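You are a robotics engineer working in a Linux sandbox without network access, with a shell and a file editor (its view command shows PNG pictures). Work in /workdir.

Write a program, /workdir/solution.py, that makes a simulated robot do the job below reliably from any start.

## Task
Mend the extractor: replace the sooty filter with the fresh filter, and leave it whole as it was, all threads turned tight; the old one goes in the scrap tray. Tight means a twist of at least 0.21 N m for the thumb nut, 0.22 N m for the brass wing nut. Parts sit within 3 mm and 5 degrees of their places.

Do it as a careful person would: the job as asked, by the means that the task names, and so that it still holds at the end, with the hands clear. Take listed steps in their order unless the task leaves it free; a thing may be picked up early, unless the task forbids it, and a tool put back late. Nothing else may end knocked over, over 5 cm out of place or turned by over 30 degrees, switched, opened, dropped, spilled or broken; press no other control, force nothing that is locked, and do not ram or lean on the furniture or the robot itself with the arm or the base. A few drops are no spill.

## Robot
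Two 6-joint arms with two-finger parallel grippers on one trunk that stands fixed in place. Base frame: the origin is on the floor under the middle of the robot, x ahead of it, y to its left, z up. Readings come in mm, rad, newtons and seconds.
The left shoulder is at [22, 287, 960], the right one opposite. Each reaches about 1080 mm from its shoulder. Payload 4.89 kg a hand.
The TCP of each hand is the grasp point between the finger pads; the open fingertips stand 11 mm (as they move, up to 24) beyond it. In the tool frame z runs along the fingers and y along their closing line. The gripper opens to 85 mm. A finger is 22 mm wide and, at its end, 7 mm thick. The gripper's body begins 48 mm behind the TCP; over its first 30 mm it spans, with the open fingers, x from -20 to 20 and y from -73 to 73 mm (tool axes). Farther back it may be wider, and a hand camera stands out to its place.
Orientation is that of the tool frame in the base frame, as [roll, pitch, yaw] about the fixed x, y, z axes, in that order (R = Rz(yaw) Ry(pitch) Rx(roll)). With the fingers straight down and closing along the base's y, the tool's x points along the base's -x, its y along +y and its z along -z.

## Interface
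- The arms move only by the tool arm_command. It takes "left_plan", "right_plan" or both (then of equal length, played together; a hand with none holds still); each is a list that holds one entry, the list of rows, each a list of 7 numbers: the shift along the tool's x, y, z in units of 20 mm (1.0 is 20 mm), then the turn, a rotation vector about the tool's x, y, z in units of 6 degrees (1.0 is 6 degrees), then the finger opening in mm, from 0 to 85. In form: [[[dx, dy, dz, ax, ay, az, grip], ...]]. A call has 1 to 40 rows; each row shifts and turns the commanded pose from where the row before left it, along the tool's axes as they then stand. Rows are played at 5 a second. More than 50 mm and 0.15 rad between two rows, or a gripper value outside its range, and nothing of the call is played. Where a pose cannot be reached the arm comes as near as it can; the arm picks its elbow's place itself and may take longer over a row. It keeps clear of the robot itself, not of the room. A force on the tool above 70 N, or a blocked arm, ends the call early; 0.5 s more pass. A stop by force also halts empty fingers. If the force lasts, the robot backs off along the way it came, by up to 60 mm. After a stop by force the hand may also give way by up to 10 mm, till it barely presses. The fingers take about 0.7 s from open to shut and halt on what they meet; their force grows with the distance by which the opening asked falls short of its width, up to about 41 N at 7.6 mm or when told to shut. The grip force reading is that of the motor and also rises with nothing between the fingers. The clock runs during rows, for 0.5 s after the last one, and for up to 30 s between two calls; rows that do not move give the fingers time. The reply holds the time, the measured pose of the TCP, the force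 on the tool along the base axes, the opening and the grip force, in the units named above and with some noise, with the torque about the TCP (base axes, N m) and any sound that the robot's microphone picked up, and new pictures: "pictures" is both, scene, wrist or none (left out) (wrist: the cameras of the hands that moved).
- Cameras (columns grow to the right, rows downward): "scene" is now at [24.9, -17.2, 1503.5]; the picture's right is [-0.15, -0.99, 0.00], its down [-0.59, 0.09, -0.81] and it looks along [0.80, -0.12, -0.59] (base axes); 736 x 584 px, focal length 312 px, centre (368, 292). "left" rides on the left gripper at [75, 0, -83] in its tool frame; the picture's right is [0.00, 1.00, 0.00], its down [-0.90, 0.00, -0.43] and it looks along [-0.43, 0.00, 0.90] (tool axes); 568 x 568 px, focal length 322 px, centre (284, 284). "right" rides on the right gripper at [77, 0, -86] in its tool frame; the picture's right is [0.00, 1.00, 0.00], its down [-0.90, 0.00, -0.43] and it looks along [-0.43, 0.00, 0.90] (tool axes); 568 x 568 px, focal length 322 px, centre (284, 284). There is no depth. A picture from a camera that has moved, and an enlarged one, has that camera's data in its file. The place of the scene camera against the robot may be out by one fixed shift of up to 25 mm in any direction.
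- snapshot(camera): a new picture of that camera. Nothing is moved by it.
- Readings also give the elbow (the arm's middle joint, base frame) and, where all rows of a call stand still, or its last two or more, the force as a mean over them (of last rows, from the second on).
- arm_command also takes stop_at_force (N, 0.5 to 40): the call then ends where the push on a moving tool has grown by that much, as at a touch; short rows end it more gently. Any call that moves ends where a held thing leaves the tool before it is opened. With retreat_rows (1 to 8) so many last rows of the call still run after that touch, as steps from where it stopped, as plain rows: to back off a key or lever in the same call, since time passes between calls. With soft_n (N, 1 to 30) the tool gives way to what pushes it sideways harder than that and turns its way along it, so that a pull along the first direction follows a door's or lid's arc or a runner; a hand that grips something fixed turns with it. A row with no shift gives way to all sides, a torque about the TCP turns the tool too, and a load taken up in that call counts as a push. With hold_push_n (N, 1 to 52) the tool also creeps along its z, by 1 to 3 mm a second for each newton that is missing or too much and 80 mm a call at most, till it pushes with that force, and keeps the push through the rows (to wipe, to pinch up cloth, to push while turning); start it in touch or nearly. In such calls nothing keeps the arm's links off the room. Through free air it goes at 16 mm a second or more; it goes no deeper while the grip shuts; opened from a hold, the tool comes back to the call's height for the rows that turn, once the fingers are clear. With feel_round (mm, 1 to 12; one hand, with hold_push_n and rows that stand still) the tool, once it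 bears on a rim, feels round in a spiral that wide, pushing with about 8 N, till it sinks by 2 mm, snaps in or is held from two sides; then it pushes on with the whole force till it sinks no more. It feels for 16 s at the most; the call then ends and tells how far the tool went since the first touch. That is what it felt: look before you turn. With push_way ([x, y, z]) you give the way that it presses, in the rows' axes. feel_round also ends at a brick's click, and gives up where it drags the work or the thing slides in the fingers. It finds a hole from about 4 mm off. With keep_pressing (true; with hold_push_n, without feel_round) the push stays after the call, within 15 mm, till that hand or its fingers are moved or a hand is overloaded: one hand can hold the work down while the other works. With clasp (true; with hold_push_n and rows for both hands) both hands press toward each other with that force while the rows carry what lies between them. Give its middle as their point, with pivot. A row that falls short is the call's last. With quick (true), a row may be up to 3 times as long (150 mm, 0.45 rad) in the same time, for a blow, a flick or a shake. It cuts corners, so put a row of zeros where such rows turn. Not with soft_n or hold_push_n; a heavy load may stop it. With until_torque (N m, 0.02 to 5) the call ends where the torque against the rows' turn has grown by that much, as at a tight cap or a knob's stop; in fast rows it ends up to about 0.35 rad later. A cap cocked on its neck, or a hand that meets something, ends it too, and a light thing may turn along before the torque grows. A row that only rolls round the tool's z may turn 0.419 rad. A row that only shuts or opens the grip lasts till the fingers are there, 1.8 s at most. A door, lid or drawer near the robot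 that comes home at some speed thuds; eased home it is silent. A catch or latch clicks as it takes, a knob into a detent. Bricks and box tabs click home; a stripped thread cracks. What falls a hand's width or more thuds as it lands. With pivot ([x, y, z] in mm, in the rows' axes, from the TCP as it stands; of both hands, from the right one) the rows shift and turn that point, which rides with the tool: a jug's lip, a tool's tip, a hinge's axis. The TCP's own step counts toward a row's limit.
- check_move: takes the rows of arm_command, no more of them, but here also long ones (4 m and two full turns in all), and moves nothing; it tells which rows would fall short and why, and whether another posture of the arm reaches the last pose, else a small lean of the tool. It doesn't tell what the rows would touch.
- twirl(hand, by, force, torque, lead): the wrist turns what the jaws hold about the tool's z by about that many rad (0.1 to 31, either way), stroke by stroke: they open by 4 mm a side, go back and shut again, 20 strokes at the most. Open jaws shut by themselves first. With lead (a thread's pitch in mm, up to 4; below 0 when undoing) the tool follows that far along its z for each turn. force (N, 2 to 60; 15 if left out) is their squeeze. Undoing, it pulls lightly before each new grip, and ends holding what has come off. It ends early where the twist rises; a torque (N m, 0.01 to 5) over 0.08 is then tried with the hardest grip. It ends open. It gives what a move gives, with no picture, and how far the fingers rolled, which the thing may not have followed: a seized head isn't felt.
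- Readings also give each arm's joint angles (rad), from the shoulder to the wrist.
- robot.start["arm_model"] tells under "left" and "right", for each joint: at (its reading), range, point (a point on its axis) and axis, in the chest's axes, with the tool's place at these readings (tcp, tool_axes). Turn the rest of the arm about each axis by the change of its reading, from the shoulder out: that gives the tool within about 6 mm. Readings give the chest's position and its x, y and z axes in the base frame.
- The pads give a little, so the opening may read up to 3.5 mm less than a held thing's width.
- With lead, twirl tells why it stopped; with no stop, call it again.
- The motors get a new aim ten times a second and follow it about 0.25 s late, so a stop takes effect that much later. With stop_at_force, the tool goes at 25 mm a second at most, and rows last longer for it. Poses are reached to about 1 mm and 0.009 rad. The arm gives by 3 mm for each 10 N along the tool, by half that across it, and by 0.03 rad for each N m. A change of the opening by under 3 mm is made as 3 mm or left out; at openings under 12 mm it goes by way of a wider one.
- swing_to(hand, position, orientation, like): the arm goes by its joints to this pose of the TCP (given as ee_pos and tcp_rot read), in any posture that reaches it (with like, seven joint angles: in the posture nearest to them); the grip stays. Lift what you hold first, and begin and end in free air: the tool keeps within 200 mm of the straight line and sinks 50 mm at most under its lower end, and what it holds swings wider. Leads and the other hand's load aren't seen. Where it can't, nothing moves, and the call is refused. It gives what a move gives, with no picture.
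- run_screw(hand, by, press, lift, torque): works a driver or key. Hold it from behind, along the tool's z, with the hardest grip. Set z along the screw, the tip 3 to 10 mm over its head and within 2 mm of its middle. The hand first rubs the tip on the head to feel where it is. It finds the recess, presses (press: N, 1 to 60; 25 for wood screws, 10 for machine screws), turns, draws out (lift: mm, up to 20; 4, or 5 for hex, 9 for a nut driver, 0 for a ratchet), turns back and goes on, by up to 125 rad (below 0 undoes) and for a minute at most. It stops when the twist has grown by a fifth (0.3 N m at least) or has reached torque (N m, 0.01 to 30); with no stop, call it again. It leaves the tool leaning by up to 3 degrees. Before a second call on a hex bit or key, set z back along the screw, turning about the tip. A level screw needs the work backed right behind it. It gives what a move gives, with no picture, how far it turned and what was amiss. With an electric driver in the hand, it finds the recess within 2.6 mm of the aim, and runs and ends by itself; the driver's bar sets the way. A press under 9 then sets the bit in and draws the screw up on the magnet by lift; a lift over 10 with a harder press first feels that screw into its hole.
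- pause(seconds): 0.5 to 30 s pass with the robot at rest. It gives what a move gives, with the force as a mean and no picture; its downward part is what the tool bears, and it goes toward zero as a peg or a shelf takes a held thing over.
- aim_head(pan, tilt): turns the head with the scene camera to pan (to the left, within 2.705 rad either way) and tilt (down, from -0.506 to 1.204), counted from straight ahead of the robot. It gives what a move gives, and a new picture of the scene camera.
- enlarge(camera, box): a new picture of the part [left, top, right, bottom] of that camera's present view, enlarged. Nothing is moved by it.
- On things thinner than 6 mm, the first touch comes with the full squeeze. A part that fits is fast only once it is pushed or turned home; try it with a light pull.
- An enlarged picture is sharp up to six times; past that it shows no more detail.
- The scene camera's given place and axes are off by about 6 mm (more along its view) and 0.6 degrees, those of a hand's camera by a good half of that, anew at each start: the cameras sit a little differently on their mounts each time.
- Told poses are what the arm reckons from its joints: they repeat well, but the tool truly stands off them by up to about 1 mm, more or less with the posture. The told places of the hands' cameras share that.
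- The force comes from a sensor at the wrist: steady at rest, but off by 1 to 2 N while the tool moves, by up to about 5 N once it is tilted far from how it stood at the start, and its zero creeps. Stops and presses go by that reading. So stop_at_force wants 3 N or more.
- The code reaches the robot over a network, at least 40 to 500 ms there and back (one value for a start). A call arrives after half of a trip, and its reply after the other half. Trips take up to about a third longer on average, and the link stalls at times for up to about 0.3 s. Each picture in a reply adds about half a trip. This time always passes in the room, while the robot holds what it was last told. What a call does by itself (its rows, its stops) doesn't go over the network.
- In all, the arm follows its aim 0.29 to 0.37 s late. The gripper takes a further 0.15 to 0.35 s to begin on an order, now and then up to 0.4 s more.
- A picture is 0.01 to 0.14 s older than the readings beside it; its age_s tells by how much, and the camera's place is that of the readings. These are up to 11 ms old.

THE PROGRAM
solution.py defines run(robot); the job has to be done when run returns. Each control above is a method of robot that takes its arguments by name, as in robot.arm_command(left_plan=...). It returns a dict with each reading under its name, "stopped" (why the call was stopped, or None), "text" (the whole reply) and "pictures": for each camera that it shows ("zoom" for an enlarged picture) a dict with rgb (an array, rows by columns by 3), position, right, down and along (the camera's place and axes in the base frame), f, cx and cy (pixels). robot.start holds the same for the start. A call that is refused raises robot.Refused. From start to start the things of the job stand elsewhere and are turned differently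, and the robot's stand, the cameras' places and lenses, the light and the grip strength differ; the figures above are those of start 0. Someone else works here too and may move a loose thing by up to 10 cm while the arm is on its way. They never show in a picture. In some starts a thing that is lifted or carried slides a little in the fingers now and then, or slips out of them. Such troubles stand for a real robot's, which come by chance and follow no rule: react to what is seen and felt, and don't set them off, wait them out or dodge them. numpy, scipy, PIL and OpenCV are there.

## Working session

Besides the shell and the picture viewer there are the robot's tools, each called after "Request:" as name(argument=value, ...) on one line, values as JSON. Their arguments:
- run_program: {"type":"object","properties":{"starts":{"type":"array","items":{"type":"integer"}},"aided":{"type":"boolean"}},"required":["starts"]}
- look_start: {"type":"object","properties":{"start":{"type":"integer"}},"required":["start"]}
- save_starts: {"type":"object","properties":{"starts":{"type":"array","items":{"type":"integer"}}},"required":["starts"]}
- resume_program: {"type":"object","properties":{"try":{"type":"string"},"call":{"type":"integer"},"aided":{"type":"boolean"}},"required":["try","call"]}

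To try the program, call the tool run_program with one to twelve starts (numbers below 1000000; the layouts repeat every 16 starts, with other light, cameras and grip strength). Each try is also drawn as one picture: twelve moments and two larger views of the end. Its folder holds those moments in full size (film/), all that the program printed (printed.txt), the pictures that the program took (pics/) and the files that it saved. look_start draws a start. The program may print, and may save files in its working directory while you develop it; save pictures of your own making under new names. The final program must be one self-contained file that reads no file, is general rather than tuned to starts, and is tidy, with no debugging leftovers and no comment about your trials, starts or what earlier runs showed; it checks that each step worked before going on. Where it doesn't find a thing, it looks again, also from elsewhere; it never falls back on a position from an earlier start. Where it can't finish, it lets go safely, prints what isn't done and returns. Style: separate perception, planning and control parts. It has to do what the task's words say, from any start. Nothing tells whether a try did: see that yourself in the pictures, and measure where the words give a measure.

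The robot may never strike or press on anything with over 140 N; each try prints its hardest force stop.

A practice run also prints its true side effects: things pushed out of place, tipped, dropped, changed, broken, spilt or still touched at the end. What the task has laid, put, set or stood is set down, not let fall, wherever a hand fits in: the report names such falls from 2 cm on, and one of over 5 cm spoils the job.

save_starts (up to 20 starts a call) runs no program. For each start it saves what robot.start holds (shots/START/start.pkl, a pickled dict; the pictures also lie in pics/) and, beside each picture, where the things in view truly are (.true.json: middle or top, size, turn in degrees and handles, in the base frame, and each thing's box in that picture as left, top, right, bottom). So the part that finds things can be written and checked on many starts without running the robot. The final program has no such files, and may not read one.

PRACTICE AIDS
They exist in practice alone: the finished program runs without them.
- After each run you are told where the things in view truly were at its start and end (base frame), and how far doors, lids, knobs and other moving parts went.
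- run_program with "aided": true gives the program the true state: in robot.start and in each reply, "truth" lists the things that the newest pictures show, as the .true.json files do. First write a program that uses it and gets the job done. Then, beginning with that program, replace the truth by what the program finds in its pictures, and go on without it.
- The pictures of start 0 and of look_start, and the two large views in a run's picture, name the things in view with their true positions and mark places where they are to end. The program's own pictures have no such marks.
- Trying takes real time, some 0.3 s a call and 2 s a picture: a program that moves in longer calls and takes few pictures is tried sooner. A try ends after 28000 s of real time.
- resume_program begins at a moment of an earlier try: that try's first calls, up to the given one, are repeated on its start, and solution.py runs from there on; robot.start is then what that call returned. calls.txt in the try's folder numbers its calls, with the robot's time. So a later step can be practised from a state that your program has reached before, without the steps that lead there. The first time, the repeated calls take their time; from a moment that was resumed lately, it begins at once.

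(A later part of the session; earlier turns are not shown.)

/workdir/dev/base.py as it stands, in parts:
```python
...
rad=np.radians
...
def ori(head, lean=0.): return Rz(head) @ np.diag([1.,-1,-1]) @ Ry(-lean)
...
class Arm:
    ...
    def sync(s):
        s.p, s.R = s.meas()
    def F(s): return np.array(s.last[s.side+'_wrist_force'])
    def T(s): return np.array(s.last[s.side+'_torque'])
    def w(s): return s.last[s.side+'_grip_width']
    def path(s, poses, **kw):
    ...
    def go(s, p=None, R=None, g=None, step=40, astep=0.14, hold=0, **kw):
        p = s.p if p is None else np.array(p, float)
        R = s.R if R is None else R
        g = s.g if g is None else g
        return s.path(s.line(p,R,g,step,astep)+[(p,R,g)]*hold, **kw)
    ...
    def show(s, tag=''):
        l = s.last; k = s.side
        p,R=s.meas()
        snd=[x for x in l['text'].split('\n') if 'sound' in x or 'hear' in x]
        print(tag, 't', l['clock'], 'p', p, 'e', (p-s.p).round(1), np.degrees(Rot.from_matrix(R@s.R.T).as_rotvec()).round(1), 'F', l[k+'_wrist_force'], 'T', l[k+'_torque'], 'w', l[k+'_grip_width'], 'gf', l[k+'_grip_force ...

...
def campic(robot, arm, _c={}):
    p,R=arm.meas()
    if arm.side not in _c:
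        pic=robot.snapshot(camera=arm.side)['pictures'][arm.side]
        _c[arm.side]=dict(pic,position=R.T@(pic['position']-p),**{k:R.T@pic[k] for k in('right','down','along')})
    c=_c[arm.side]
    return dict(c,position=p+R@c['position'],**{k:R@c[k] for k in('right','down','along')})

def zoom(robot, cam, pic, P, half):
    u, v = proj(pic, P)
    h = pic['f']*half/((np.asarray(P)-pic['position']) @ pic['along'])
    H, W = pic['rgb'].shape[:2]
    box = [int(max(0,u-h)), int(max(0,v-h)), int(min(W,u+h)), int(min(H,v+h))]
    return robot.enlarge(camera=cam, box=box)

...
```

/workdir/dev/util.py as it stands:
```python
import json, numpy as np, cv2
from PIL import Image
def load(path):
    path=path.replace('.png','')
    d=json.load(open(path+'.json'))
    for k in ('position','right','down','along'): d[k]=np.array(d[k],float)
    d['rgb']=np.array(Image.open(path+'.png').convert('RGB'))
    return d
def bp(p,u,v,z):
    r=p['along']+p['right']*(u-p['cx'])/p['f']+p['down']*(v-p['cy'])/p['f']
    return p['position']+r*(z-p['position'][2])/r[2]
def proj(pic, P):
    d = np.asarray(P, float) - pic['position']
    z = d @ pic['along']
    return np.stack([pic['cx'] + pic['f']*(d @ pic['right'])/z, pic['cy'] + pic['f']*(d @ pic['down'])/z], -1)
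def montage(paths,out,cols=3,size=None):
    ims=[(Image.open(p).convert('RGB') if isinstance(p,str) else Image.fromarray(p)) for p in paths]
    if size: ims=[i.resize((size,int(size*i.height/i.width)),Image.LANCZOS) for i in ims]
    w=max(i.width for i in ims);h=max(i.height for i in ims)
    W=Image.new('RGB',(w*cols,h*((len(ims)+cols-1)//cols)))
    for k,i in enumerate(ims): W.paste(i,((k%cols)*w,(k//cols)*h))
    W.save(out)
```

View /workdir/pics/m.png

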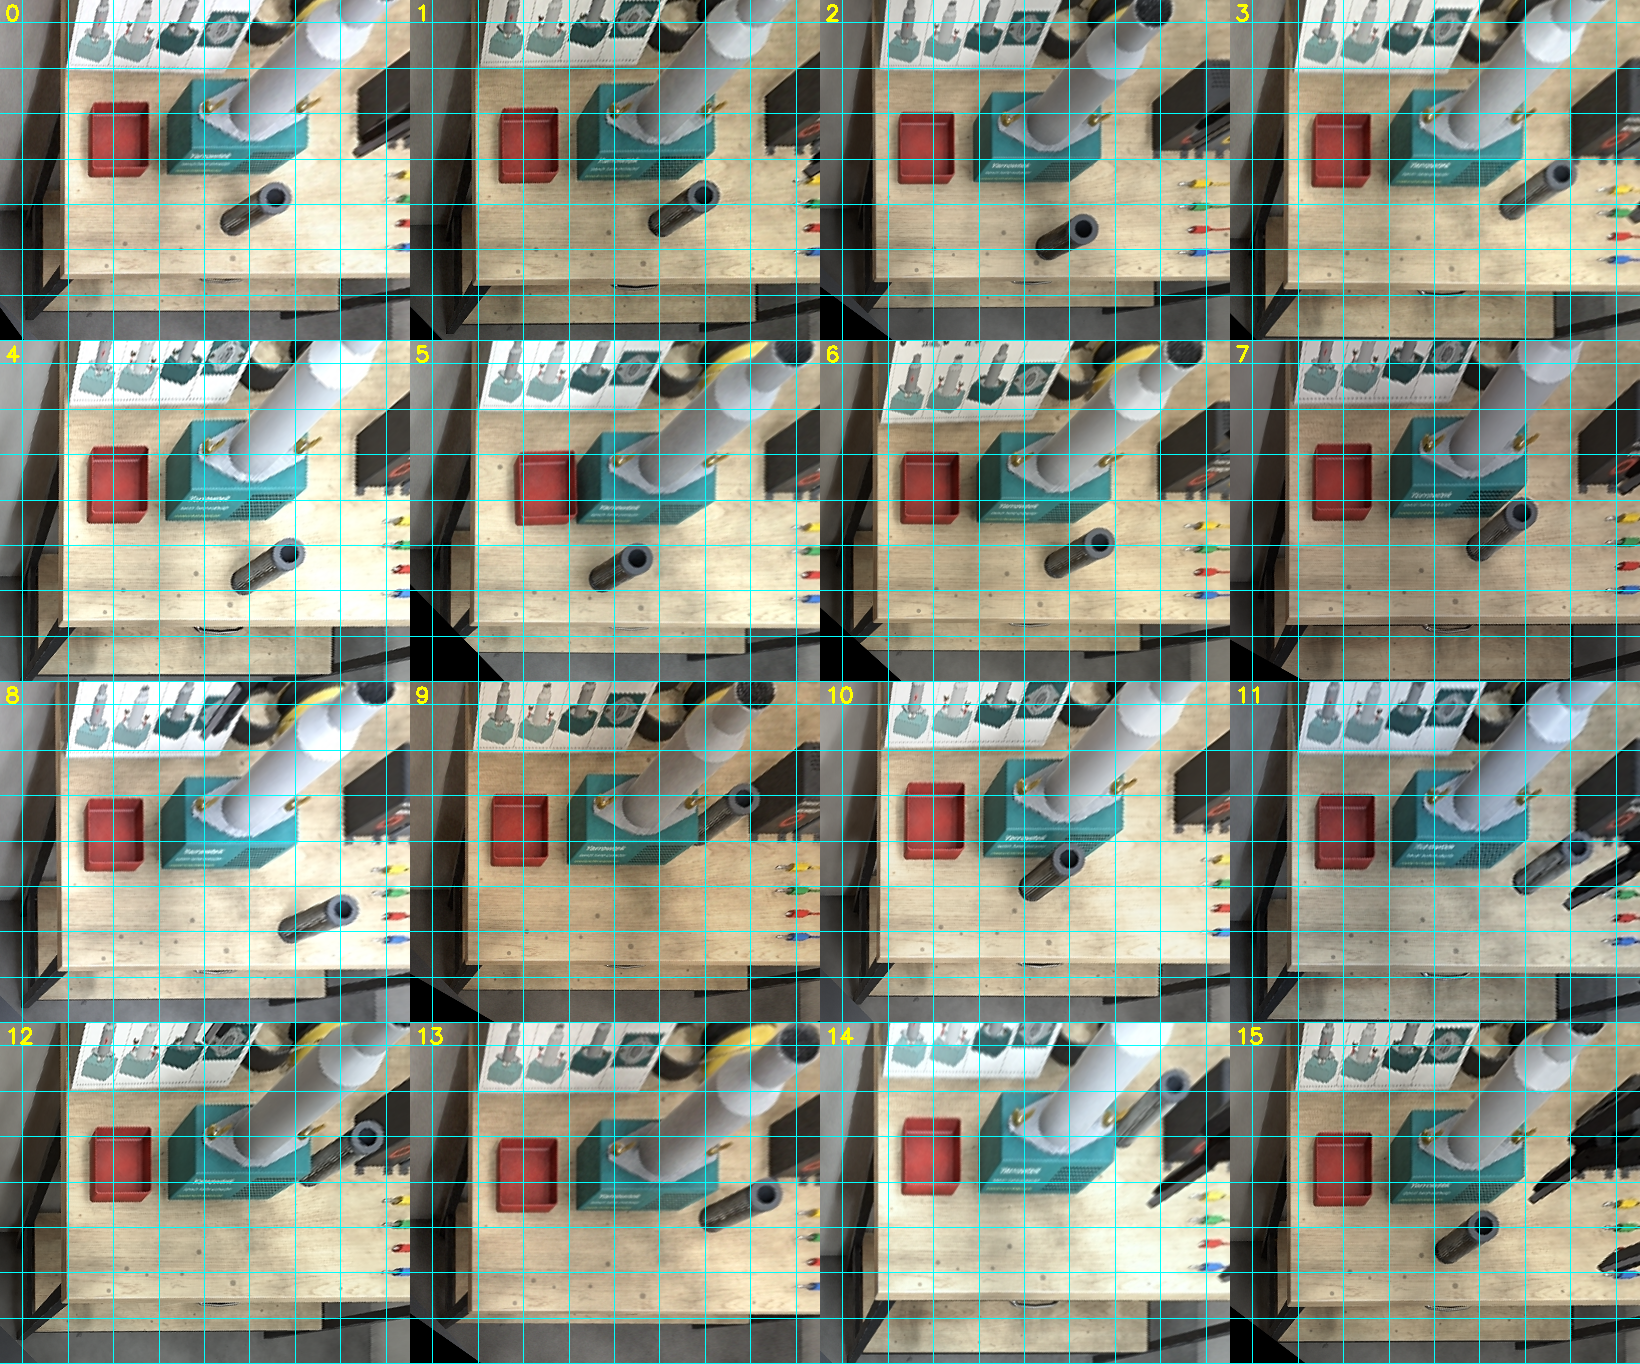

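```bash
cd /workdir; cat > dev/e10.py <<'E'
def run(robot):
    L = Arm(robot,'left')
    c=np.array([770.3,100.2,0]); Q=ori(rad(160))
    L.go(c+[0,0,1125],Q,g=50); L.go(c+[0,0,1105],step=4,stop_at_force=5,hold=2); L.show('at')
    zoom(robot,'left',campic(robot,L),c+[0,0,1085],35)
    for i in range(3):
        L.last=robot.twirl(hand='left',by=-25,force=20,lead=-1.5); print(L.last['text'][-700:]); L.sync(); L.g=round(L.w()); L.show('tw')
        zoom(robot,'left',campic(robot,L),L.p+[0,0,-18],35)
        if L.last['left_grip_force']>8: break
    r=robot.snapshot(camera='scene'); zoom(robot,'scene',r['pictures']['scene'],c+[0,0,1080],50)
E
cat dev/base.py dev/e10.py > solution.py
```

```text
(no output)
```

Request:
resume_program(try="013_start7", call=242, aided=true)

```text
start 7: the program ran to its end; ended at 670 s after 12 calls; force stops 0; side effects: fume wing1 on the floor; fume nut is still touched; picture: runs/014_start7/film.png
truly, at the start (base frame, mm): fresh filter middle [742.0, -46.0, 942.0], turned -119.0 degrees; intake cowl middle [769.0, 104.0, 1062.0], turned -45.0 degrees; brass wing nut middle [710.0, 162.0, 990.0], turned -45.0 degrees; brass wing nut middle [827.0, 45.0, 990.0], turned -45.0 degrees; fume scrap top [617.0, 256.0, 904.0], turned -45.0 degrees
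truly, at the end (base frame, mm): fresh filter middle [742.0, -46.0, 942.0], turned -119.0 degrees; filter lid middle [771.0, 100.0, 1069.0], turned -46.0 degrees; intake cowl middle [454.0, 39.0, 986.0], turned -46.0 degrees; thumb nut middle [770.0, 100.0, 1099.0], turned 118.0 degrees; brass wing nut middle [564.0, 101.0, 910.0], turned 7.0 degrees; sooty filter middle [771.0, 100.0, 1018.0], turned -46.0 degrees; fume scrap top [617.0, 256.0, 904.0], turned -45.0 degrees; extractor housing middle [770.0, 100.0, 995.0], turned -46.0 degrees; scrap tray middle [617.0, 256.0, 915.0], turned -45.0 degrees; leaflet middle [856.0, 396.0, 1020.0], turned -45.0 degrees; ear defenders middle [1039.0, 191.0, 941.0], turned 45.0 degrees; left workbench drawer middle [789.0, -18.0, 778.0], slid to 0.0 (shut 0.0, open 415.0); yellow plug middle [988.0, -215.0, 907.0], turned 45.0 degrees
truly, parts that move: left workbench drawer slides from 0 (shut) to 415 (open) mm: 0 at the start, 0 to 0 on the way, 0 at the end
 0.2, 0.0] T [-0.03, 0.13, 0.01] w 50.5 gf 0.0
[-0.32, 0.58, -0.55]
left_torque: [-0.09, -0.06, -0.01]
left_grip_width: 44.8
left_grip_force: 0.0
left_joint angles: [0.257, 0.731, 0.0, 0.646, 1.375, 1.587, 2.693]
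left_elbow: [332.8, 341.0, 1276.1]
right_ee_pos: [400.0, -351.2, 1249.1]
right_tcp_rot: [3.14, -0.002, -3.139]
right_wrist_force: [0.0, -0.8, -0.5]
right_mean force: [0.0, -0.62, -0.36]
right_torque: [0.13, 0.0, 0.0]
right_grip_width: 50.5
right_grip_force: 0.1
right_joint angles: [-0.199, -0.356, 0.0, 1.581, 1.222, 1.569, -0.201]
right_elbow: [-84.0, -383.9, 1358.0]
chest position: [0.1, -0.1, 959.9]
chest axes: [[1.0, 0.0, 0.0], [0.0, 1.0, 0.0], [0.0, 0.0, 1.0]]
head pan, tilt: [0.274, 0.527]
fingers rolled: -15.376
strokes: 7
tw t 544.4 p [ 770.1   99.4 1109.9] e [0. 0. 0.] [0. 0. 0.] F [-0.3, 0.7, -0.7] T [-0.09, -0.06, -0.01] w 44.8 gf 0.0
[0.56, -0.19, -0.41]
left_torque: [0.0, 0.07, -0.01]
left_grip_width: 44.5
left_grip_force: 0.1
left_joint angles: [0.25, 0.742, 0.0, 0.618, 1.346, 1.567, 2.693]
left_elbow: [337.1, 342.0, 1273.1]
right_ee_pos: [400.0, -351.2, 1249.1]
right_tcp_rot: [3.14, -0.002, -3.139]
right_wrist_force: [0.0, -0.3, -0.2]
right_mean force: [0.13, -0.61, -0.11]
right_torque: [0.07, 0.02, -0.02]
right_grip_width: 50.5
right_grip_force: 0.1
right_joint angles: [-0.199, -0.356, 0.0, 1.581, 1.222, 1.569, -0.201]
right_elbow: [-84.0, -383.9, 1358.0]
chest position: [0.1, -0.1, 959.9]
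chest axes: [[1.0, 0.0, 0.0], [0.0, 1.0, 0.0], [0.0, 0.0, 1.0]]
head pan, tilt: [0.274, 0.527]
fingers rolled: -12.566
strokes: 5
tw t 609.2 p [ 770.2  100.  1112.4] e [0. 0. 0.] [0. 0. 0.] F [0.6, 0.0, -0.5] T [0.0, 0.07, -0.01] w 44.5 gf 0.1
left_torque: [-0.08, -0.01, -0.03]
left_grip_width: 29.5
left_grip_force: 33.3
left_joint angles: [0.246, 0.744, 0.0, 0.593, 1.332, 1.559, 2.679]
left_elbow: [337.1, 343.0, 1273.1]
right_ee_pos: [400.0, -351.2, 1249.1]
right_tcp_rot: [3.14, -0.002, -3.139]
right_wrist_force: [-0.2, -0.3, 0.3]
right_torque: [0.07, -0.01, -0.01]
right_grip_width: 50.5
right_grip_force: 0.0
right_joint angles: [-0.199, -0.356, 0.0, 1.581, 1.222, 1.569, -0.201]
right_elbow: [-84.0, -383.9, 1358.0]
chest position: [0.1, -0.1, 959.9]
chest axes: [[1.0, 0.0, 0.0], [0.0, 1.0, 0.0], [0.0, 0.0, 1.0]]
head pan, tilt: [0.274, 0.527]
fingers rolled: -12.566
strokes: 5
stopped: it has come off its thread and is still held
tw t 669.9 p [ 771.2   99.4 1120.7] e [0. 0. 0.] [0. 0. 0.] F [0.1, 0.6, -0.1] T [-0.08, -0.01, -0.03] w 29.5 gf 33.3
```

```bash
cd /workdir; ls runs/014_start7/pics | grep png | tail -12; tail -14 runs/014_start7/calls.txt | cut -c1-250; python -c "
import sys,glob; sys.path.insert(0,'dev')
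from util import *
fs=sorted(glob.glob('runs/014_start7/pics/*zoom.png'))[-5:]
montage(fs,'pics/m.png',size=520)"
```

```text
285_zoom.png
289_left.png
290_zoom.png
293_zoom.png
296_zoom.png
299_zoom.png
300_scene.png
301_zoom.png
241 465.2 s enlarge
242 465.3 s enlarge
243 466.8 s arm_command
244 468.9 s arm_command
245 468.9 s snapshot
246 469.0 s enlarge
247 544.4 s twirl
248 544.5 s enlarge
249 609.2 s twirl
250 609.3 s enlarge
251 669.9 s twirl
252 670.1 s enlarge
253 670.2 s snapshot
254 670.3 s enlarge
```

View /workdir/pics/m.png

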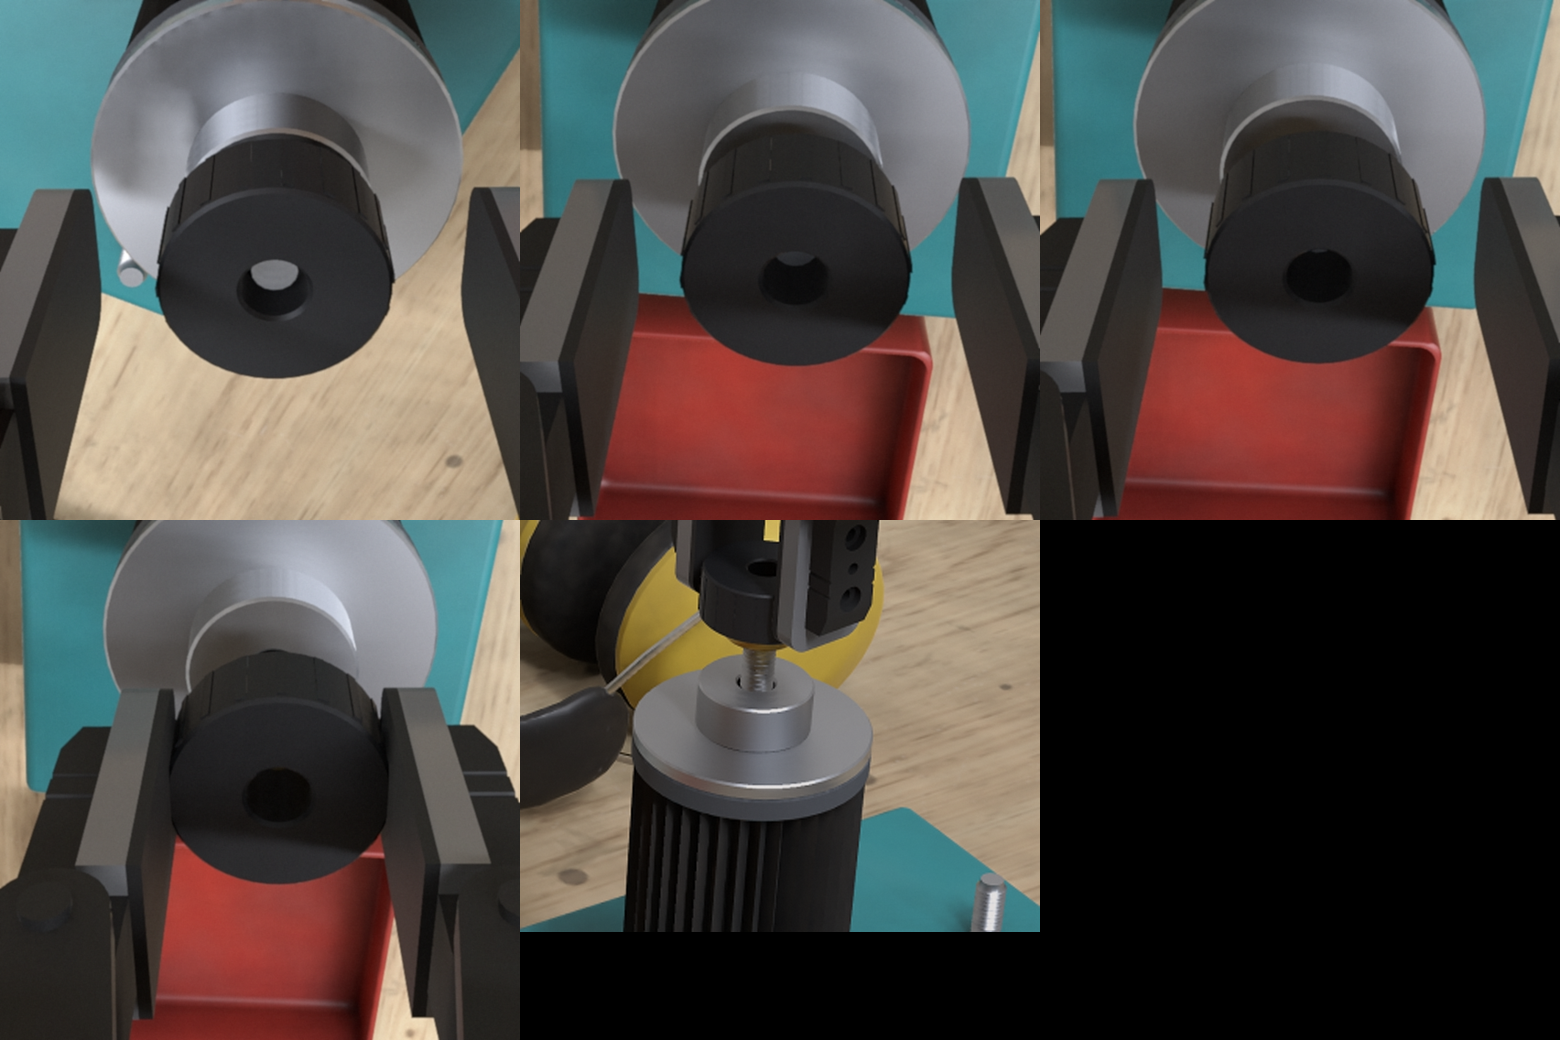

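```bash
cd /workdir; cat > dev/e11.py <<'E'
def run(robot):
    L = Arm(robot,'left'); L.g=0
    a=np.array([1,-1,0])/2**.5; b=np.array([1,1,0])/2**.5; Z=np.array([0,0,1.])
    c=np.array([770.5,100.0,0]); Q=ori(rad(160))
    sc=robot.snapshot(camera='scene')['pictures']['scene']
    def tr(*n):
        print([(o['name'],o['centre'],o['tilt']) for o in L.last['truth'] if o['name'] in n])
    def hz(dz,h): zoom(robot,'left',campic(robot,L),L.p+[0,0,-dz],h)
    L.go(L.p+20*Z,step=4); L.go(L.p,Q); zoom(robot,'scene',sc,c+1100*Z,40)
    p=c-60*a-150*b
    L.go(p+L.p[2]*Z); L.go(p+945*Z); L.go(p+915*Z,step=3,stop_at_force=4); L.show('nut down'); L.go(g=50); hz(20,30); L.go(L.p+60*Z); zoom(robot,'scene',sc,p+910*Z,40)
    L.go(p+1160*Z); L.go(c+1160*Z); hz(85,40)
    L.go(c+1115*Z); L.go(c+1091*Z,step=4,stop_at_force=5); L.go(g=0,hold=3); L.show('lid'); L.go(c+1100*Z,step=3,hold=3); L.show('lid up'); L.go(c+1150*Z,step=5,hold=3); L.show('lid off'); hz(20,40); zoom(robot,'scene',sc,c+1090*Z,50)
    p=c-20*a-210*b
    L.go(p+L.p[2]*Z); L.go(p+945*Z); L.go(p+915*Z,step=3,stop_at_force=4); L.show('lid down'); L.go(g=50); hz(20,40); L.go(L.p+60*Z); zoom(robot,'scene',sc,p+910*Z,40)
    L.go(p+1160*Z,g=85); L.go(c+1160*Z); hz(95,45)
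    L.go(c+1110*Z); L.go(c+1062*Z,step=6,stop_at_force=5); hz(0,55); L.go(g=0,hold=3); L.show('filter'); L.go(c+1075*Z,step=3,hold=3); L.show('up'); L.go(c+1195*Z,step=10,hold=3,pictures='both'); L.show('off'); tr('sooty filter')
    p=c-215*a
    L.go(p+L.p[2]*Z); zoom(robot,'scene',sc,c+1030*Z,70); L.go(p+1010*Z); L.go(p+980*Z,step=3,stop_at_force=4); L.show('in tray'); L.go(g=85); L.go(L.p+60*Z,pictures='wrist'); tr('sooty filter')
    L.go(p+1160*Z); L.go(c+1160*Z); hz(130,70); L.go(c+1130*Z); hz(40,20); hz(150,30)
E
cat dev/base.py dev/e11.py > solution.py
```

```text
(no output)
```

Request:
resume_program(try="014_start7", call=254, aided=true)

```text
start 7: the program ran to its end; ended at 736 s after 50 calls; force stops 0; side effects: fume wing1 on the floor; picture: runs/015_start7/film.png
truly, at the start (base frame, mm): fresh filter middle [742.0, -46.0, 942.0], turned -119.0 degrees; intake cowl middle [769.0, 104.0, 1062.0], turned -45.0 degrees; brass wing nut middle [710.0, 162.0, 990.0], turned -45.0 degrees; brass wing nut middle [827.0, 45.0, 990.0], turned -45.0 degrees; fume scrap top [617.0, 256.0, 904.0], turned -45.0 degrees
truly, at the end (base frame, mm): fresh filter middle [742.0, -46.0, 942.0], turned -119.0 degrees; filter lid middle [608.0, -34.0, 908.0], turned -46.0 degrees; intake cowl middle [454.0, 39.0, 986.0], turned -46.0 degrees; thumb nut middle [623.0, 36.0, 909.0], turned -41.0 degrees; brass wing nut middle [564.0, 101.0, 910.0], turned 7.0 degrees; sooty filter middle [618.0, 252.0, 946.0], turned -46.0 degrees; fume scrap top [617.0, 256.0, 904.0], turned -45.0 degrees; extractor housing middle [770.0, 100.0, 995.0], turned -46.0 degrees; scrap tray middle [617.0, 256.0, 915.0], turned -45.0 degrees; leaflet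 middle [856.0, 396.0, 1020.0], turned -45.0 degrees; ear defenders middle [1039.0, 191.0, 941.0], turned 45.0 degrees; left workbench drawer middle [789.0, -18.0, 778.0], slid to 0.0 (shut 0.0, open 415.0)
truly, parts that move: left workbench drawer slides from 0 (shut) to 415 (open) mm: 0 at the start, 0 to 0 on the way, 0 at the end
STOP stopped in row 7 (left hand): the force on the tool changed by as much as was asked; the commanded pose now lies on the row's line, as far along as the tool got
nut down t 682.3 p [622.   36.2 930.4] e [0. 0. 0.] [0. 0. 0.] F [-0.2, 0.4, 0.7] T [-0.05, -0.03, 0.02] w 29.5 gf 32.6
lid t 693.3 p [ 770.4  100.4 1091.1] e [-0.1  0.4  0.1] [ 0.1 -0.  -0. ] F [-0.1, 0.1, 0.8] T [-0.04, 0.01, 0.01] w 28.0 gf 32.5
lid up t 695.3 p [ 770.5  100.4 1099.7] e [ 0.   0.4 -0.3] [0. 0. 0.] F [0.0, -0.4, -0.3] T [0.06, 0.0, -0.01] w 28.0 gf 32.6
lid off t 698.7 p [ 770.6  100.5 1149.6] e [ 0.1  0.5 -0.4] [0. 0. 0.] F [0.4, -0.1, -0.5] T [0.02, 0.04, -0.01] w 28.0 gf 32.9
STOP stopped in row 7 (left hand): the force on the tool changed by as much as was asked; the commanded pose now lies on the row's line, as far along as the tool got
lid down t 704.7 p [607.8 -34.2 929.7] e [0. 0. 0.] [0. 0. 0.] F [0.5, 0.0, 0.3] T [0.02, 0.05, 0.01] w 28.0 gf 32.7
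filter t 716.4 p [ 770.9  100.4 1061.9] e [ 0.3  0.4 -0.1] [-0.1  0.   0. ] F [0.5, 0.2, 2.6] T [0.01, 0.05, 0.01] w 58.0 gf 33.0
up t 718.7 p [ 770.9  100.4 1073.9] e [ 0.4  0.4 -1.1] [-0.1  0.   0. ] F [0.4, -0.6, -0.5] T [0.1, 0.05, -0.01] w 58.0 gf 32.2
off t 722.7 p [ 769.1  101.  1192.8] e [-1.4  1.1 -2.2] [-0.2 -0.2 -0. ] F [0.3, 0.3, -0.9] T [-0.03, 0.05, -0.01] w 58.0 gf 32.3
[('sooty filter', [769.0, 101.0, 1149.0], 0)]
STOP stopped in row 9 (left hand): the force on the tool changed by as much as was asked; the commanded pose now lies on the row's line, as far along as the tool got
in tray t 728.7 p [618.4 252.2 990. ] e [0. 0. 0.] [0. 0. 0.] F [1.0, 0.1, 1.3] T [-0.01, 0.07, 0.01] w 58.0 gf 33.1
[('sooty filter', [618.0, 252.0, 946.0], 0)]
```

```bash
cd /workdir; python -c "
import sys,glob; sys.path.insert(0,'dev')
from util import *
fs=sorted(glob.glob('runs/015_start7/pics/*zoom.png'))[-14:]
print(fs)
montage(fs,'pics/m.png',size=400,cols=4)"; tail -52 runs/015_start7/calls.txt | awk '{printf "%s:%s:%s ",$1,$2,$4}'
```

```text
['runs/015_start7/pics/306_zoom.png', 'runs/015_start7/pics/312_zoom.png', 'runs/015_start7/pics/314_zoom.png', 'runs/015_start7/pics/317_zoom.png', 'runs/015_start7/pics/323_zoom.png', 'runs/015_start7/pics/324_zoom.png', 'runs/015_start7/pics/330_zoom.png', 'runs/015_start7/pics/332_zoom.png', 'runs/015_start7/pics/335_zoom.png', 'runs/015_start7/pics/338_zoom.png', 'runs/015_start7/pics/343_zoom.png', 'runs/015_start7/pics/350_zoom.png', 'runs/015_start7/pics/352_zoom.png', 'runs/015_start7/pics/353_zoom.png']
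253:670.2:snapshot 254:670.3:enlarge 255:670.4:snapshot 256:672.2:arm_command 257:676.8:arm_command 258:676.9:enlarge 259:678.6:arm_command 260:680.2:arm_command 261:682.3:arm_command 262:683.5:arm_command 263:683.6:snapshot 264:683.7:enlarge 265:684.8:arm_command 266:684.9:enlarge 267:686.5:arm_command 268:688.2:arm_command 269:688.3:enlarge 270:689.4:arm_command 271:691.2:arm_command 272:693.3:arm_command 273:695.3:arm_command 274:698.7:arm_command 275:698.8:enlarge 276:698.9:enlarge 277:700.8:arm_command 278:702.7:arm_command 279:704.7:arm_command 280:706.0:arm_command 281:706.0:enlarge 282:707.1:arm_command 283:707.2:enlarge 284:708.9:arm_command 285:710.8:arm_command 286:710.8:enlarge 287:711.9:arm_command 288:714.5:arm_command 289:714.5:enlarge 290:716.4:arm_command 291:718.7:arm_command 292:722.7:arm_command 293:724.7:arm_command 294:724.8:enlarge 295:726.5:arm_command 296:728.7:arm_command 297:730.2:arm_command 298:731.2:arm_command 299:732.5:arm_command 300:734.5:arm_command 301:734.6:enlarge 302:735.5:arm_command 303:735.5:enlarge 304:735.7:enlarge 
```

View /workdir/pics/m.png

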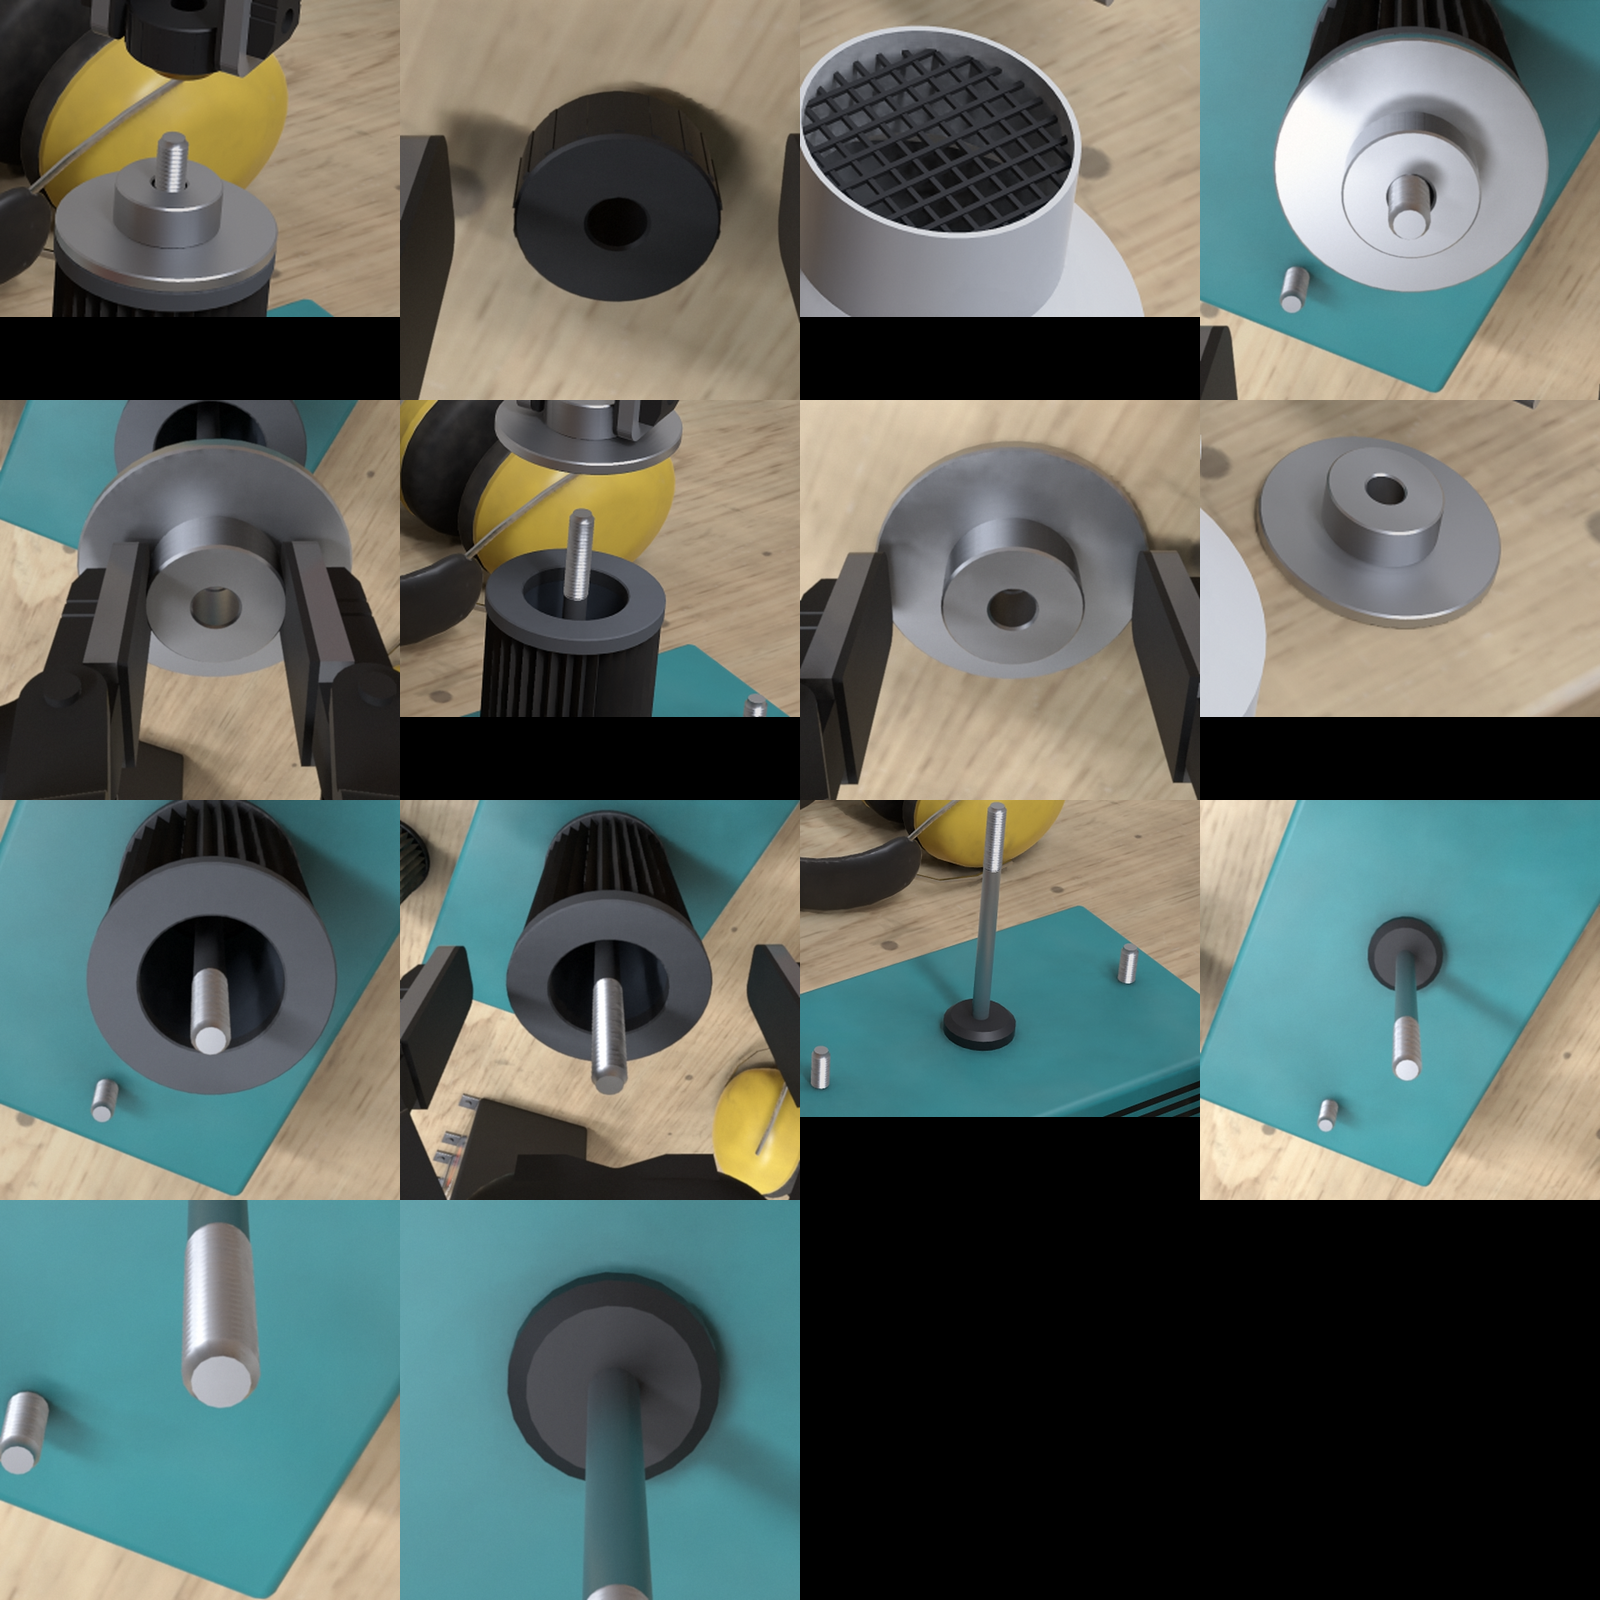

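```bash
cd /workdir; cat > dev/e12.py <<'E'
def run(robot):
    L = Arm(robot,'left'); L.g=85
    a=np.array([1,-1,0])/2**.5; b=np.array([1,1,0])/2**.5; Z=np.array([0,0,1.])
    c=np.array([770.5,100.0,0]); Q=ori(rad(160))
    sc=robot.snapshot(camera='scene')['pictures']['scene']
    def tr(*n):
        print([(o['name'],o['centre'],o['yaw'],o['tilt']) for o in L.last['truth'] if o['name'] in n])
    def hz(dz,h): L.last['truth']=zoom(robot,'left',campic(robot,L),L.p+[0,0,-dz],h)['truth']
    p=np.array([742.,-46,0])
    L.go(p+1130*Z); L.go(p+1040*Z); hz(65,60); L.go(p+986*Z,step=8,stop_at_force=5); L.go(g=0,hold=3); L.show('fresh'); hz(0,55)
    L.go(p+1100*Z); L.go(c-b*80+1190*Z); L.go(c+1190*Z); hz(30,70)
    L.go(c+[3,0,1085],step=10); L.go(c+[3,0,1055],step=3,stop_at_force=6); L.show('filter down'); L.go(g=85); hz(0,55); tr('fresh filter')
    L.go(c+1150*Z); p=np.array([607.8,-34.2,0]); L.go(p+1150*Z,g=50); L.go(p+960*Z); hz(50,50); L.go(p+930*Z,step=8); L.go(g=0); L.go(p+1150*Z); L.go(c+1150*Z); hz(30,45)
    L.go(c+[1.5,0,1128],step=10); L.go(c+[1.5,0,1085],step=3,stop_at_force=6); L.show('lid down'); L.go(g=50); hz(20,45); tr('fresh filter','filter lid')
    L.go(c+1150*Z); p=np.array([622,36.2,0]); L.go(p+1150*Z,g=50); L.go(p+960*Z); hz(50,40); L.go(p+928.5*Z,step=8); L.go(g=0); hz(10,30); L.go(p+1150*Z); L.go(c+1140*Z); hz(30,35)
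    L.go(c+[1,0,1125],step=10); L.go(c+[1,0,1105],step=2,stop_at_force=5); L.show('nut down'); L.go(g=45); hz(15,30); tr('thumb nut')
    z=L.p[2]; h0,h1=250,70
    def arc(a0,a1,g,z0,z1,st):
        k=int(np.ceil(abs(a1-a0)/st))
        return [(c+Z*(z0+(z1-z0)*i/k),ori(rad(a0+(a1-a0)*i/k)),g) for i in range(1,k+1)]
    cur=160
    for i in range(14):
        L.path(arc(cur,cur,45,z,z,1)+[(L.p,L.R,45)]+arc(cur,h0,45,z,z,23)+[(c+z*Z,ori(rad(h0)),45),(c+z*Z,ori(rad(h0)),0)],quick=True)
        F0=L.F()
        r=L.path(arc(h0,h1,0,z,z-0.75,20 if i<8 else 6),until_torque=0.2,quick=i<8); z-=0.75; cur=h1
        print(i,L.last['clock'],F0,L.F(),L.T(),L.w())
        if r['stopped']: break
    h=np.degrees(np.arctan2(L.R[1,0],L.R[0,0])); print('head',h); L.show(); hz(15,30); tr('thumb nut')
    for k in range(10):
        L.go(L.p,ori(rad(h-5*(k+1))),hold=2); print(k,L.T(),L.F(),L.w(),[x for x in L.last['text'].split('\n') if 'sound' in x or 'crack' in x])
    hz(15,30); tr('thumb nut','filter lid','fresh filter','extractor housing'); L.go(g=50,hold=2); L.show()
E
cat dev/base.py dev/e12.py > solution.py
```

```text
(no output)
```

Request:
resume_program(try="015_start7", call=304, aided=true)

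```text
start 7: the program ran to its end; ended at 918 s after 84 calls; force stops 0; side effects: fume wing1 on the floor; picture: runs/016_start7/film.png
truly, at the start (base frame, mm): fresh filter middle [742.0, -46.0, 942.0], turned -119.0 degrees; intake cowl middle [769.0, 104.0, 1062.0], turned -45.0 degrees; brass wing nut middle [710.0, 162.0, 990.0], turned -45.0 degrees; brass wing nut middle [827.0, 45.0, 990.0], turned -45.0 degrees; fume scrap top [617.0, 256.0, 904.0], turned -45.0 degrees
truly, at the end (base frame, mm): fresh filter middle [679.0, -107.0, 942.0], turned -124.0 degrees; filter lid middle [770.0, 100.0, 992.0], turned -71.0 degrees; intake cowl middle [454.0, 39.0, 986.0], turned -46.0 degrees; thumb nut middle [865.0, 87.0, 985.0], turned -170.0 degrees; brass wing nut middle [564.0, 101.0, 910.0], turned 7.0 degrees; sooty filter middle [618.0, 252.0, 946.0], turned -46.0 degrees; fume scrap top [617.0, 256.0, 904.0], turned -45.0 degrees; extractor housing middle [770.0, 100.0, 995.0], turned -46.0 degrees; scrap tray middle [617.0, 256.0, 915.0], turned -45.0 degrees; leaflet middle [856.0, 396.0, 1020.0], turned -45.0 degrees; ear defenders middle [1039.0, 191.0, 941.0], turned 45.0 degrees; left workbench drawer middle [789.0, -18.0, 778.0], slid to 0.0 (shut 0.0, open 415.0); yellow plug middle [988.0, -215.0, 907.0], turned 45.0 degrees
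truly, parts that move: left workbench drawer slides from 0 (shut) to 415 (open) mm: 0 at the start, 0 to 0 on the way, 0 at the end
ged by as much as was asked; the commanded pose now lies on the row's line, as far along as the tool got
lid down t 768.9 p [ 772.1   99.7 1121.7] e [0. 0. 0.] [0. 0. 0.] F [0.0, 0.2, 0.8] T [-0.04, 0.04, -0.01] w 28.0 gf 33.2
[('fresh filter', [679.0, -107.0, 942.0], -124.0, 0), ('filter lid', [775.0, 98.0, 1094.0], -56.0, 42)]
STOP stopped in row 5 (left hand): the force on the tool changed by as much as was asked; the commanded pose now lies on the row's line, as far along as the tool got
nut down t 784.3 p [ 771.7   99.1 1133.3] e [0. 0. 0.] [0. 0. 0.] F [-0.3, 0.4, 1.9] T [-0.09, 0.02, 0.0] w 28.8 gf 32.6
[('thumb nut', [865.0, 87.0, 985.0], -170.0, 180)]
0 791.2 [ 0.9  0.9 -0.2] [-0.1  0.1  1.1] [-0.01 -0.04  0.  ] 0.0
1 797.9 [ 0.2 -0.5 -0.6] [ 0.   0.4 -0.8] [-0.06 -0.01  0.  ] 0.0
2 805.1 [0.8 0.3 0.4] [ 1.  -0.1 -0.4] [ 0.01  0.12 -0.01] 0.0
3 811.6 [0.5 0.  0.3] [ 0.2 -0.3  0.3] [0.03 0.01 0.  ] 0.0
4 818.1 [0.2 0.9 0.7] [0.5 0.7 0.5] [-0.09  0.07  0.  ] 0.0
5 824.7 [0.9 0.2 0.4] [ 0.4  0.1 -0.1] [-0.01  0.05 -0.01] 0.0
6 831.3 [ 0.8 -0.5 -0.2] [0.3 0.2 0.6] [-0.03  0.03 -0.01] 0.0
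7 838.4 [1.6 0.5 0.7] [0.7 0.8 0.3] [-0.13  0.09  0.  ] 0.0
8 849.1 [ 0.9  0.  -0.3] [0.5 0.3 0.2] [-0.03  0.07  0.  ] 0.0
9 859.8 [1.  0.3 0.1] [0.1 0.6 0.1] [-0.09  0.    0.01] 0.0
10 870.5 [ 0.1 -0.3 -0.4] [1.  0.5 0.6] [-0.08  0.13  0.  ] 0.0
11 881.2 [-0.2  0.1 -0.3] [1.5 0.  0. ] [0.   0.21 0.  ] 0.0
12 891.9 [-0.1 -0.1  0.2] [ 0.3  0.5 -0.4] [-0.07  0.03  0.  ] 0.0
13 903.6 [0.6 0.6 0. ] [0.1 0.8 0. ] [-0.12  0.01  0.  ] 0.0
head 70.0
 t 903.6 p [ 770.3  100.6 1122.3] e [-0.2  0.6 -0.5] [ 0.3  0.2 -0.2] F [0.1, 0.8, 0.0] T [-0.12, 0.01, 0.0] w 0.0 gf 23.2
[('thumb nut', [865.0, 87.0, 985.0], -170.0, 180)]
0 [-0.06  0.08  0.01] [0.7 0.4 0.5] 0.0 []
1 [-0.03  0.14  0.01] [ 1.1  0.2 -0.3] 0.0 []
2 [-0.01  0.16 -0.01] [1.1 0.1 0.6] 0.0 []
3 [-0.06  0.1   0.  ] [0.7 0.4 0.7] 0.0 []
4 [-0.05  0.06  0.01] [0.5 0.4 0.3] 0.0 []
5 [-0.05  0.04 -0.01] [0.3 0.4 0.1] 0.0 []
6 [ 0.    0.07 -0.01] [0.5 0.  0.4] 0.0 []
7 [ 0.01  0.08 -0.01] [ 0.6 -0.1  0.3] 0.0 []
8 [-0.09  0.03  0.  ] [ 0.3  0.7 -0.5] 0.0 []
9 [-0.04  0.09  0.  ] [0.7 0.3 1.1] 0.0 []
[('fresh filter', [679.0, -107.0, 942.0], -124.0, 0), ('filter lid', [770.0, 100.0, 992.0], -71.0, 0), ('thumb nut', [865.0, 87.0, 985.0], -170.0, 180), ('extractor housing', [770.0, 100.0, 995.0], -46.0, 0)]
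 t 918.1 p [ 770.2  100.4 1122. ] e [-0.3  0.4 -0.8] [ 0.1  0.5 -0. ] F [0.7, 0.9, 0.2] T [-0.12, 0.1, 0.0] w 50.5 gf 0.0
```

```bash
cd /workdir; head -12 runs/016_start7/printed.txt | cut -c1-220; python -c "
import sys,glob; sys.path.insert(0,'dev')
from util import *
fs=sorted(glob.glob('runs/016_start7/pics/*zoom.png'))[-13:-1]
print(fs[0])
montage(fs,'pics/m.png',size=360,cols=4)"; sed -n '305,340p' runs/016_start7/calls.txt | awk '{printf "%s:%s:%s ",$1,$2,$4}'
```

```text
SHORT , tilt: [0.274, 0.527]
STOP stopped in row 7 (left hand): the force on the tool changed by as much as was asked; the commanded pose now lies on the row's line, as far along as the tool got
fresh t 744.3 p [741.9 -44.9 995.3] e [0.1 0.4 0. ] [ 0.3 -0.4  0. ] F [0.3, 0.5, 0.7] T [-0.06, 0.03, 0.0] w 0.0 gf 24.2
STOP stopped in row 3 (left hand): the force on the tool changed by as much as was asked; the commanded pose now lies on the row's line, as far along as the tool got
filter down t 752.6 p [ 773.   100.6 1114.7] e [0. 0. 0.] [0. 0. 0.] F [0.6, -0.8, 4.8] T [0.03, 0.09, -0.01] w 0.0 gf 24.4
[('fresh filter', [679.0, -107.0, 942.0], -124.0, 0)]
STOP stopped in row 4 (left hand): the force on the tool changed by as much as was asked; the commanded pose now lies on the row's line, as far along as the tool got
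lid down t 768.9 p [ 772.1   99.7 1121.7] e [0. 0. 0.] [0. 0. 0.] F [0.0, 0.2, 0.8] T [-0.04, 0.04, -0.01] w 28.0 gf 33.2
[('fresh filter', [679.0, -107.0, 942.0], -124.0, 0), ('filter lid', [775.0, 98.0, 1094.0], -56.0, 42)]
STOP stopped in row 5 (left hand): the force on the tool changed by as much as was asked; the commanded pose now lies on the row's line, as far along as the tool got
nut down t 784.3 p [ 771.7   99.1 1133.3] e [0. 0. 0.] [0. 0. 0.] F [-0.3, 0.4, 1.9] T [-0.09, 0.02, 0.0] w 28.8 gf 32.6
[('thumb nut', [865.0, 87.0, 985.0], -170.0, 180)]
runs/016_start7/pics/360_zoom.png
305:735.8:snapshot 306:737.3:arm_command 307:738.5:arm_command 308:738.6:snapshot 309:738.7:enlarge 310:741.6:arm_command 311:744.3:arm_command 312:744.3:enlarge 313:745.6:arm_command 314:747.1:arm_command 315:748.5:arm_command 316:748.5:enlarge 317:751.4:arm_command 318:752.6:arm_command 319:754.8:arm_command 320:754.9:enlarge 321:755.9:arm_command 322:757.8:arm_command 323:759.4:arm_command 324:759.5:enlarge 325:761.0:arm_command 326:762.5:arm_command 327:764.3:arm_command 328:766.2:arm_command 329:766.3:enlarge 330:767.6:arm_command 331:768.9:arm_command 332:770.2:arm_command 333:770.2:enlarge 334:771.2:arm_command 335:772.8:arm_command 336:774.5:arm_command 337:774.5:enlarge 338:776.0:arm_command 339:778.0:arm_command 340:778.1:enlarge 
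```

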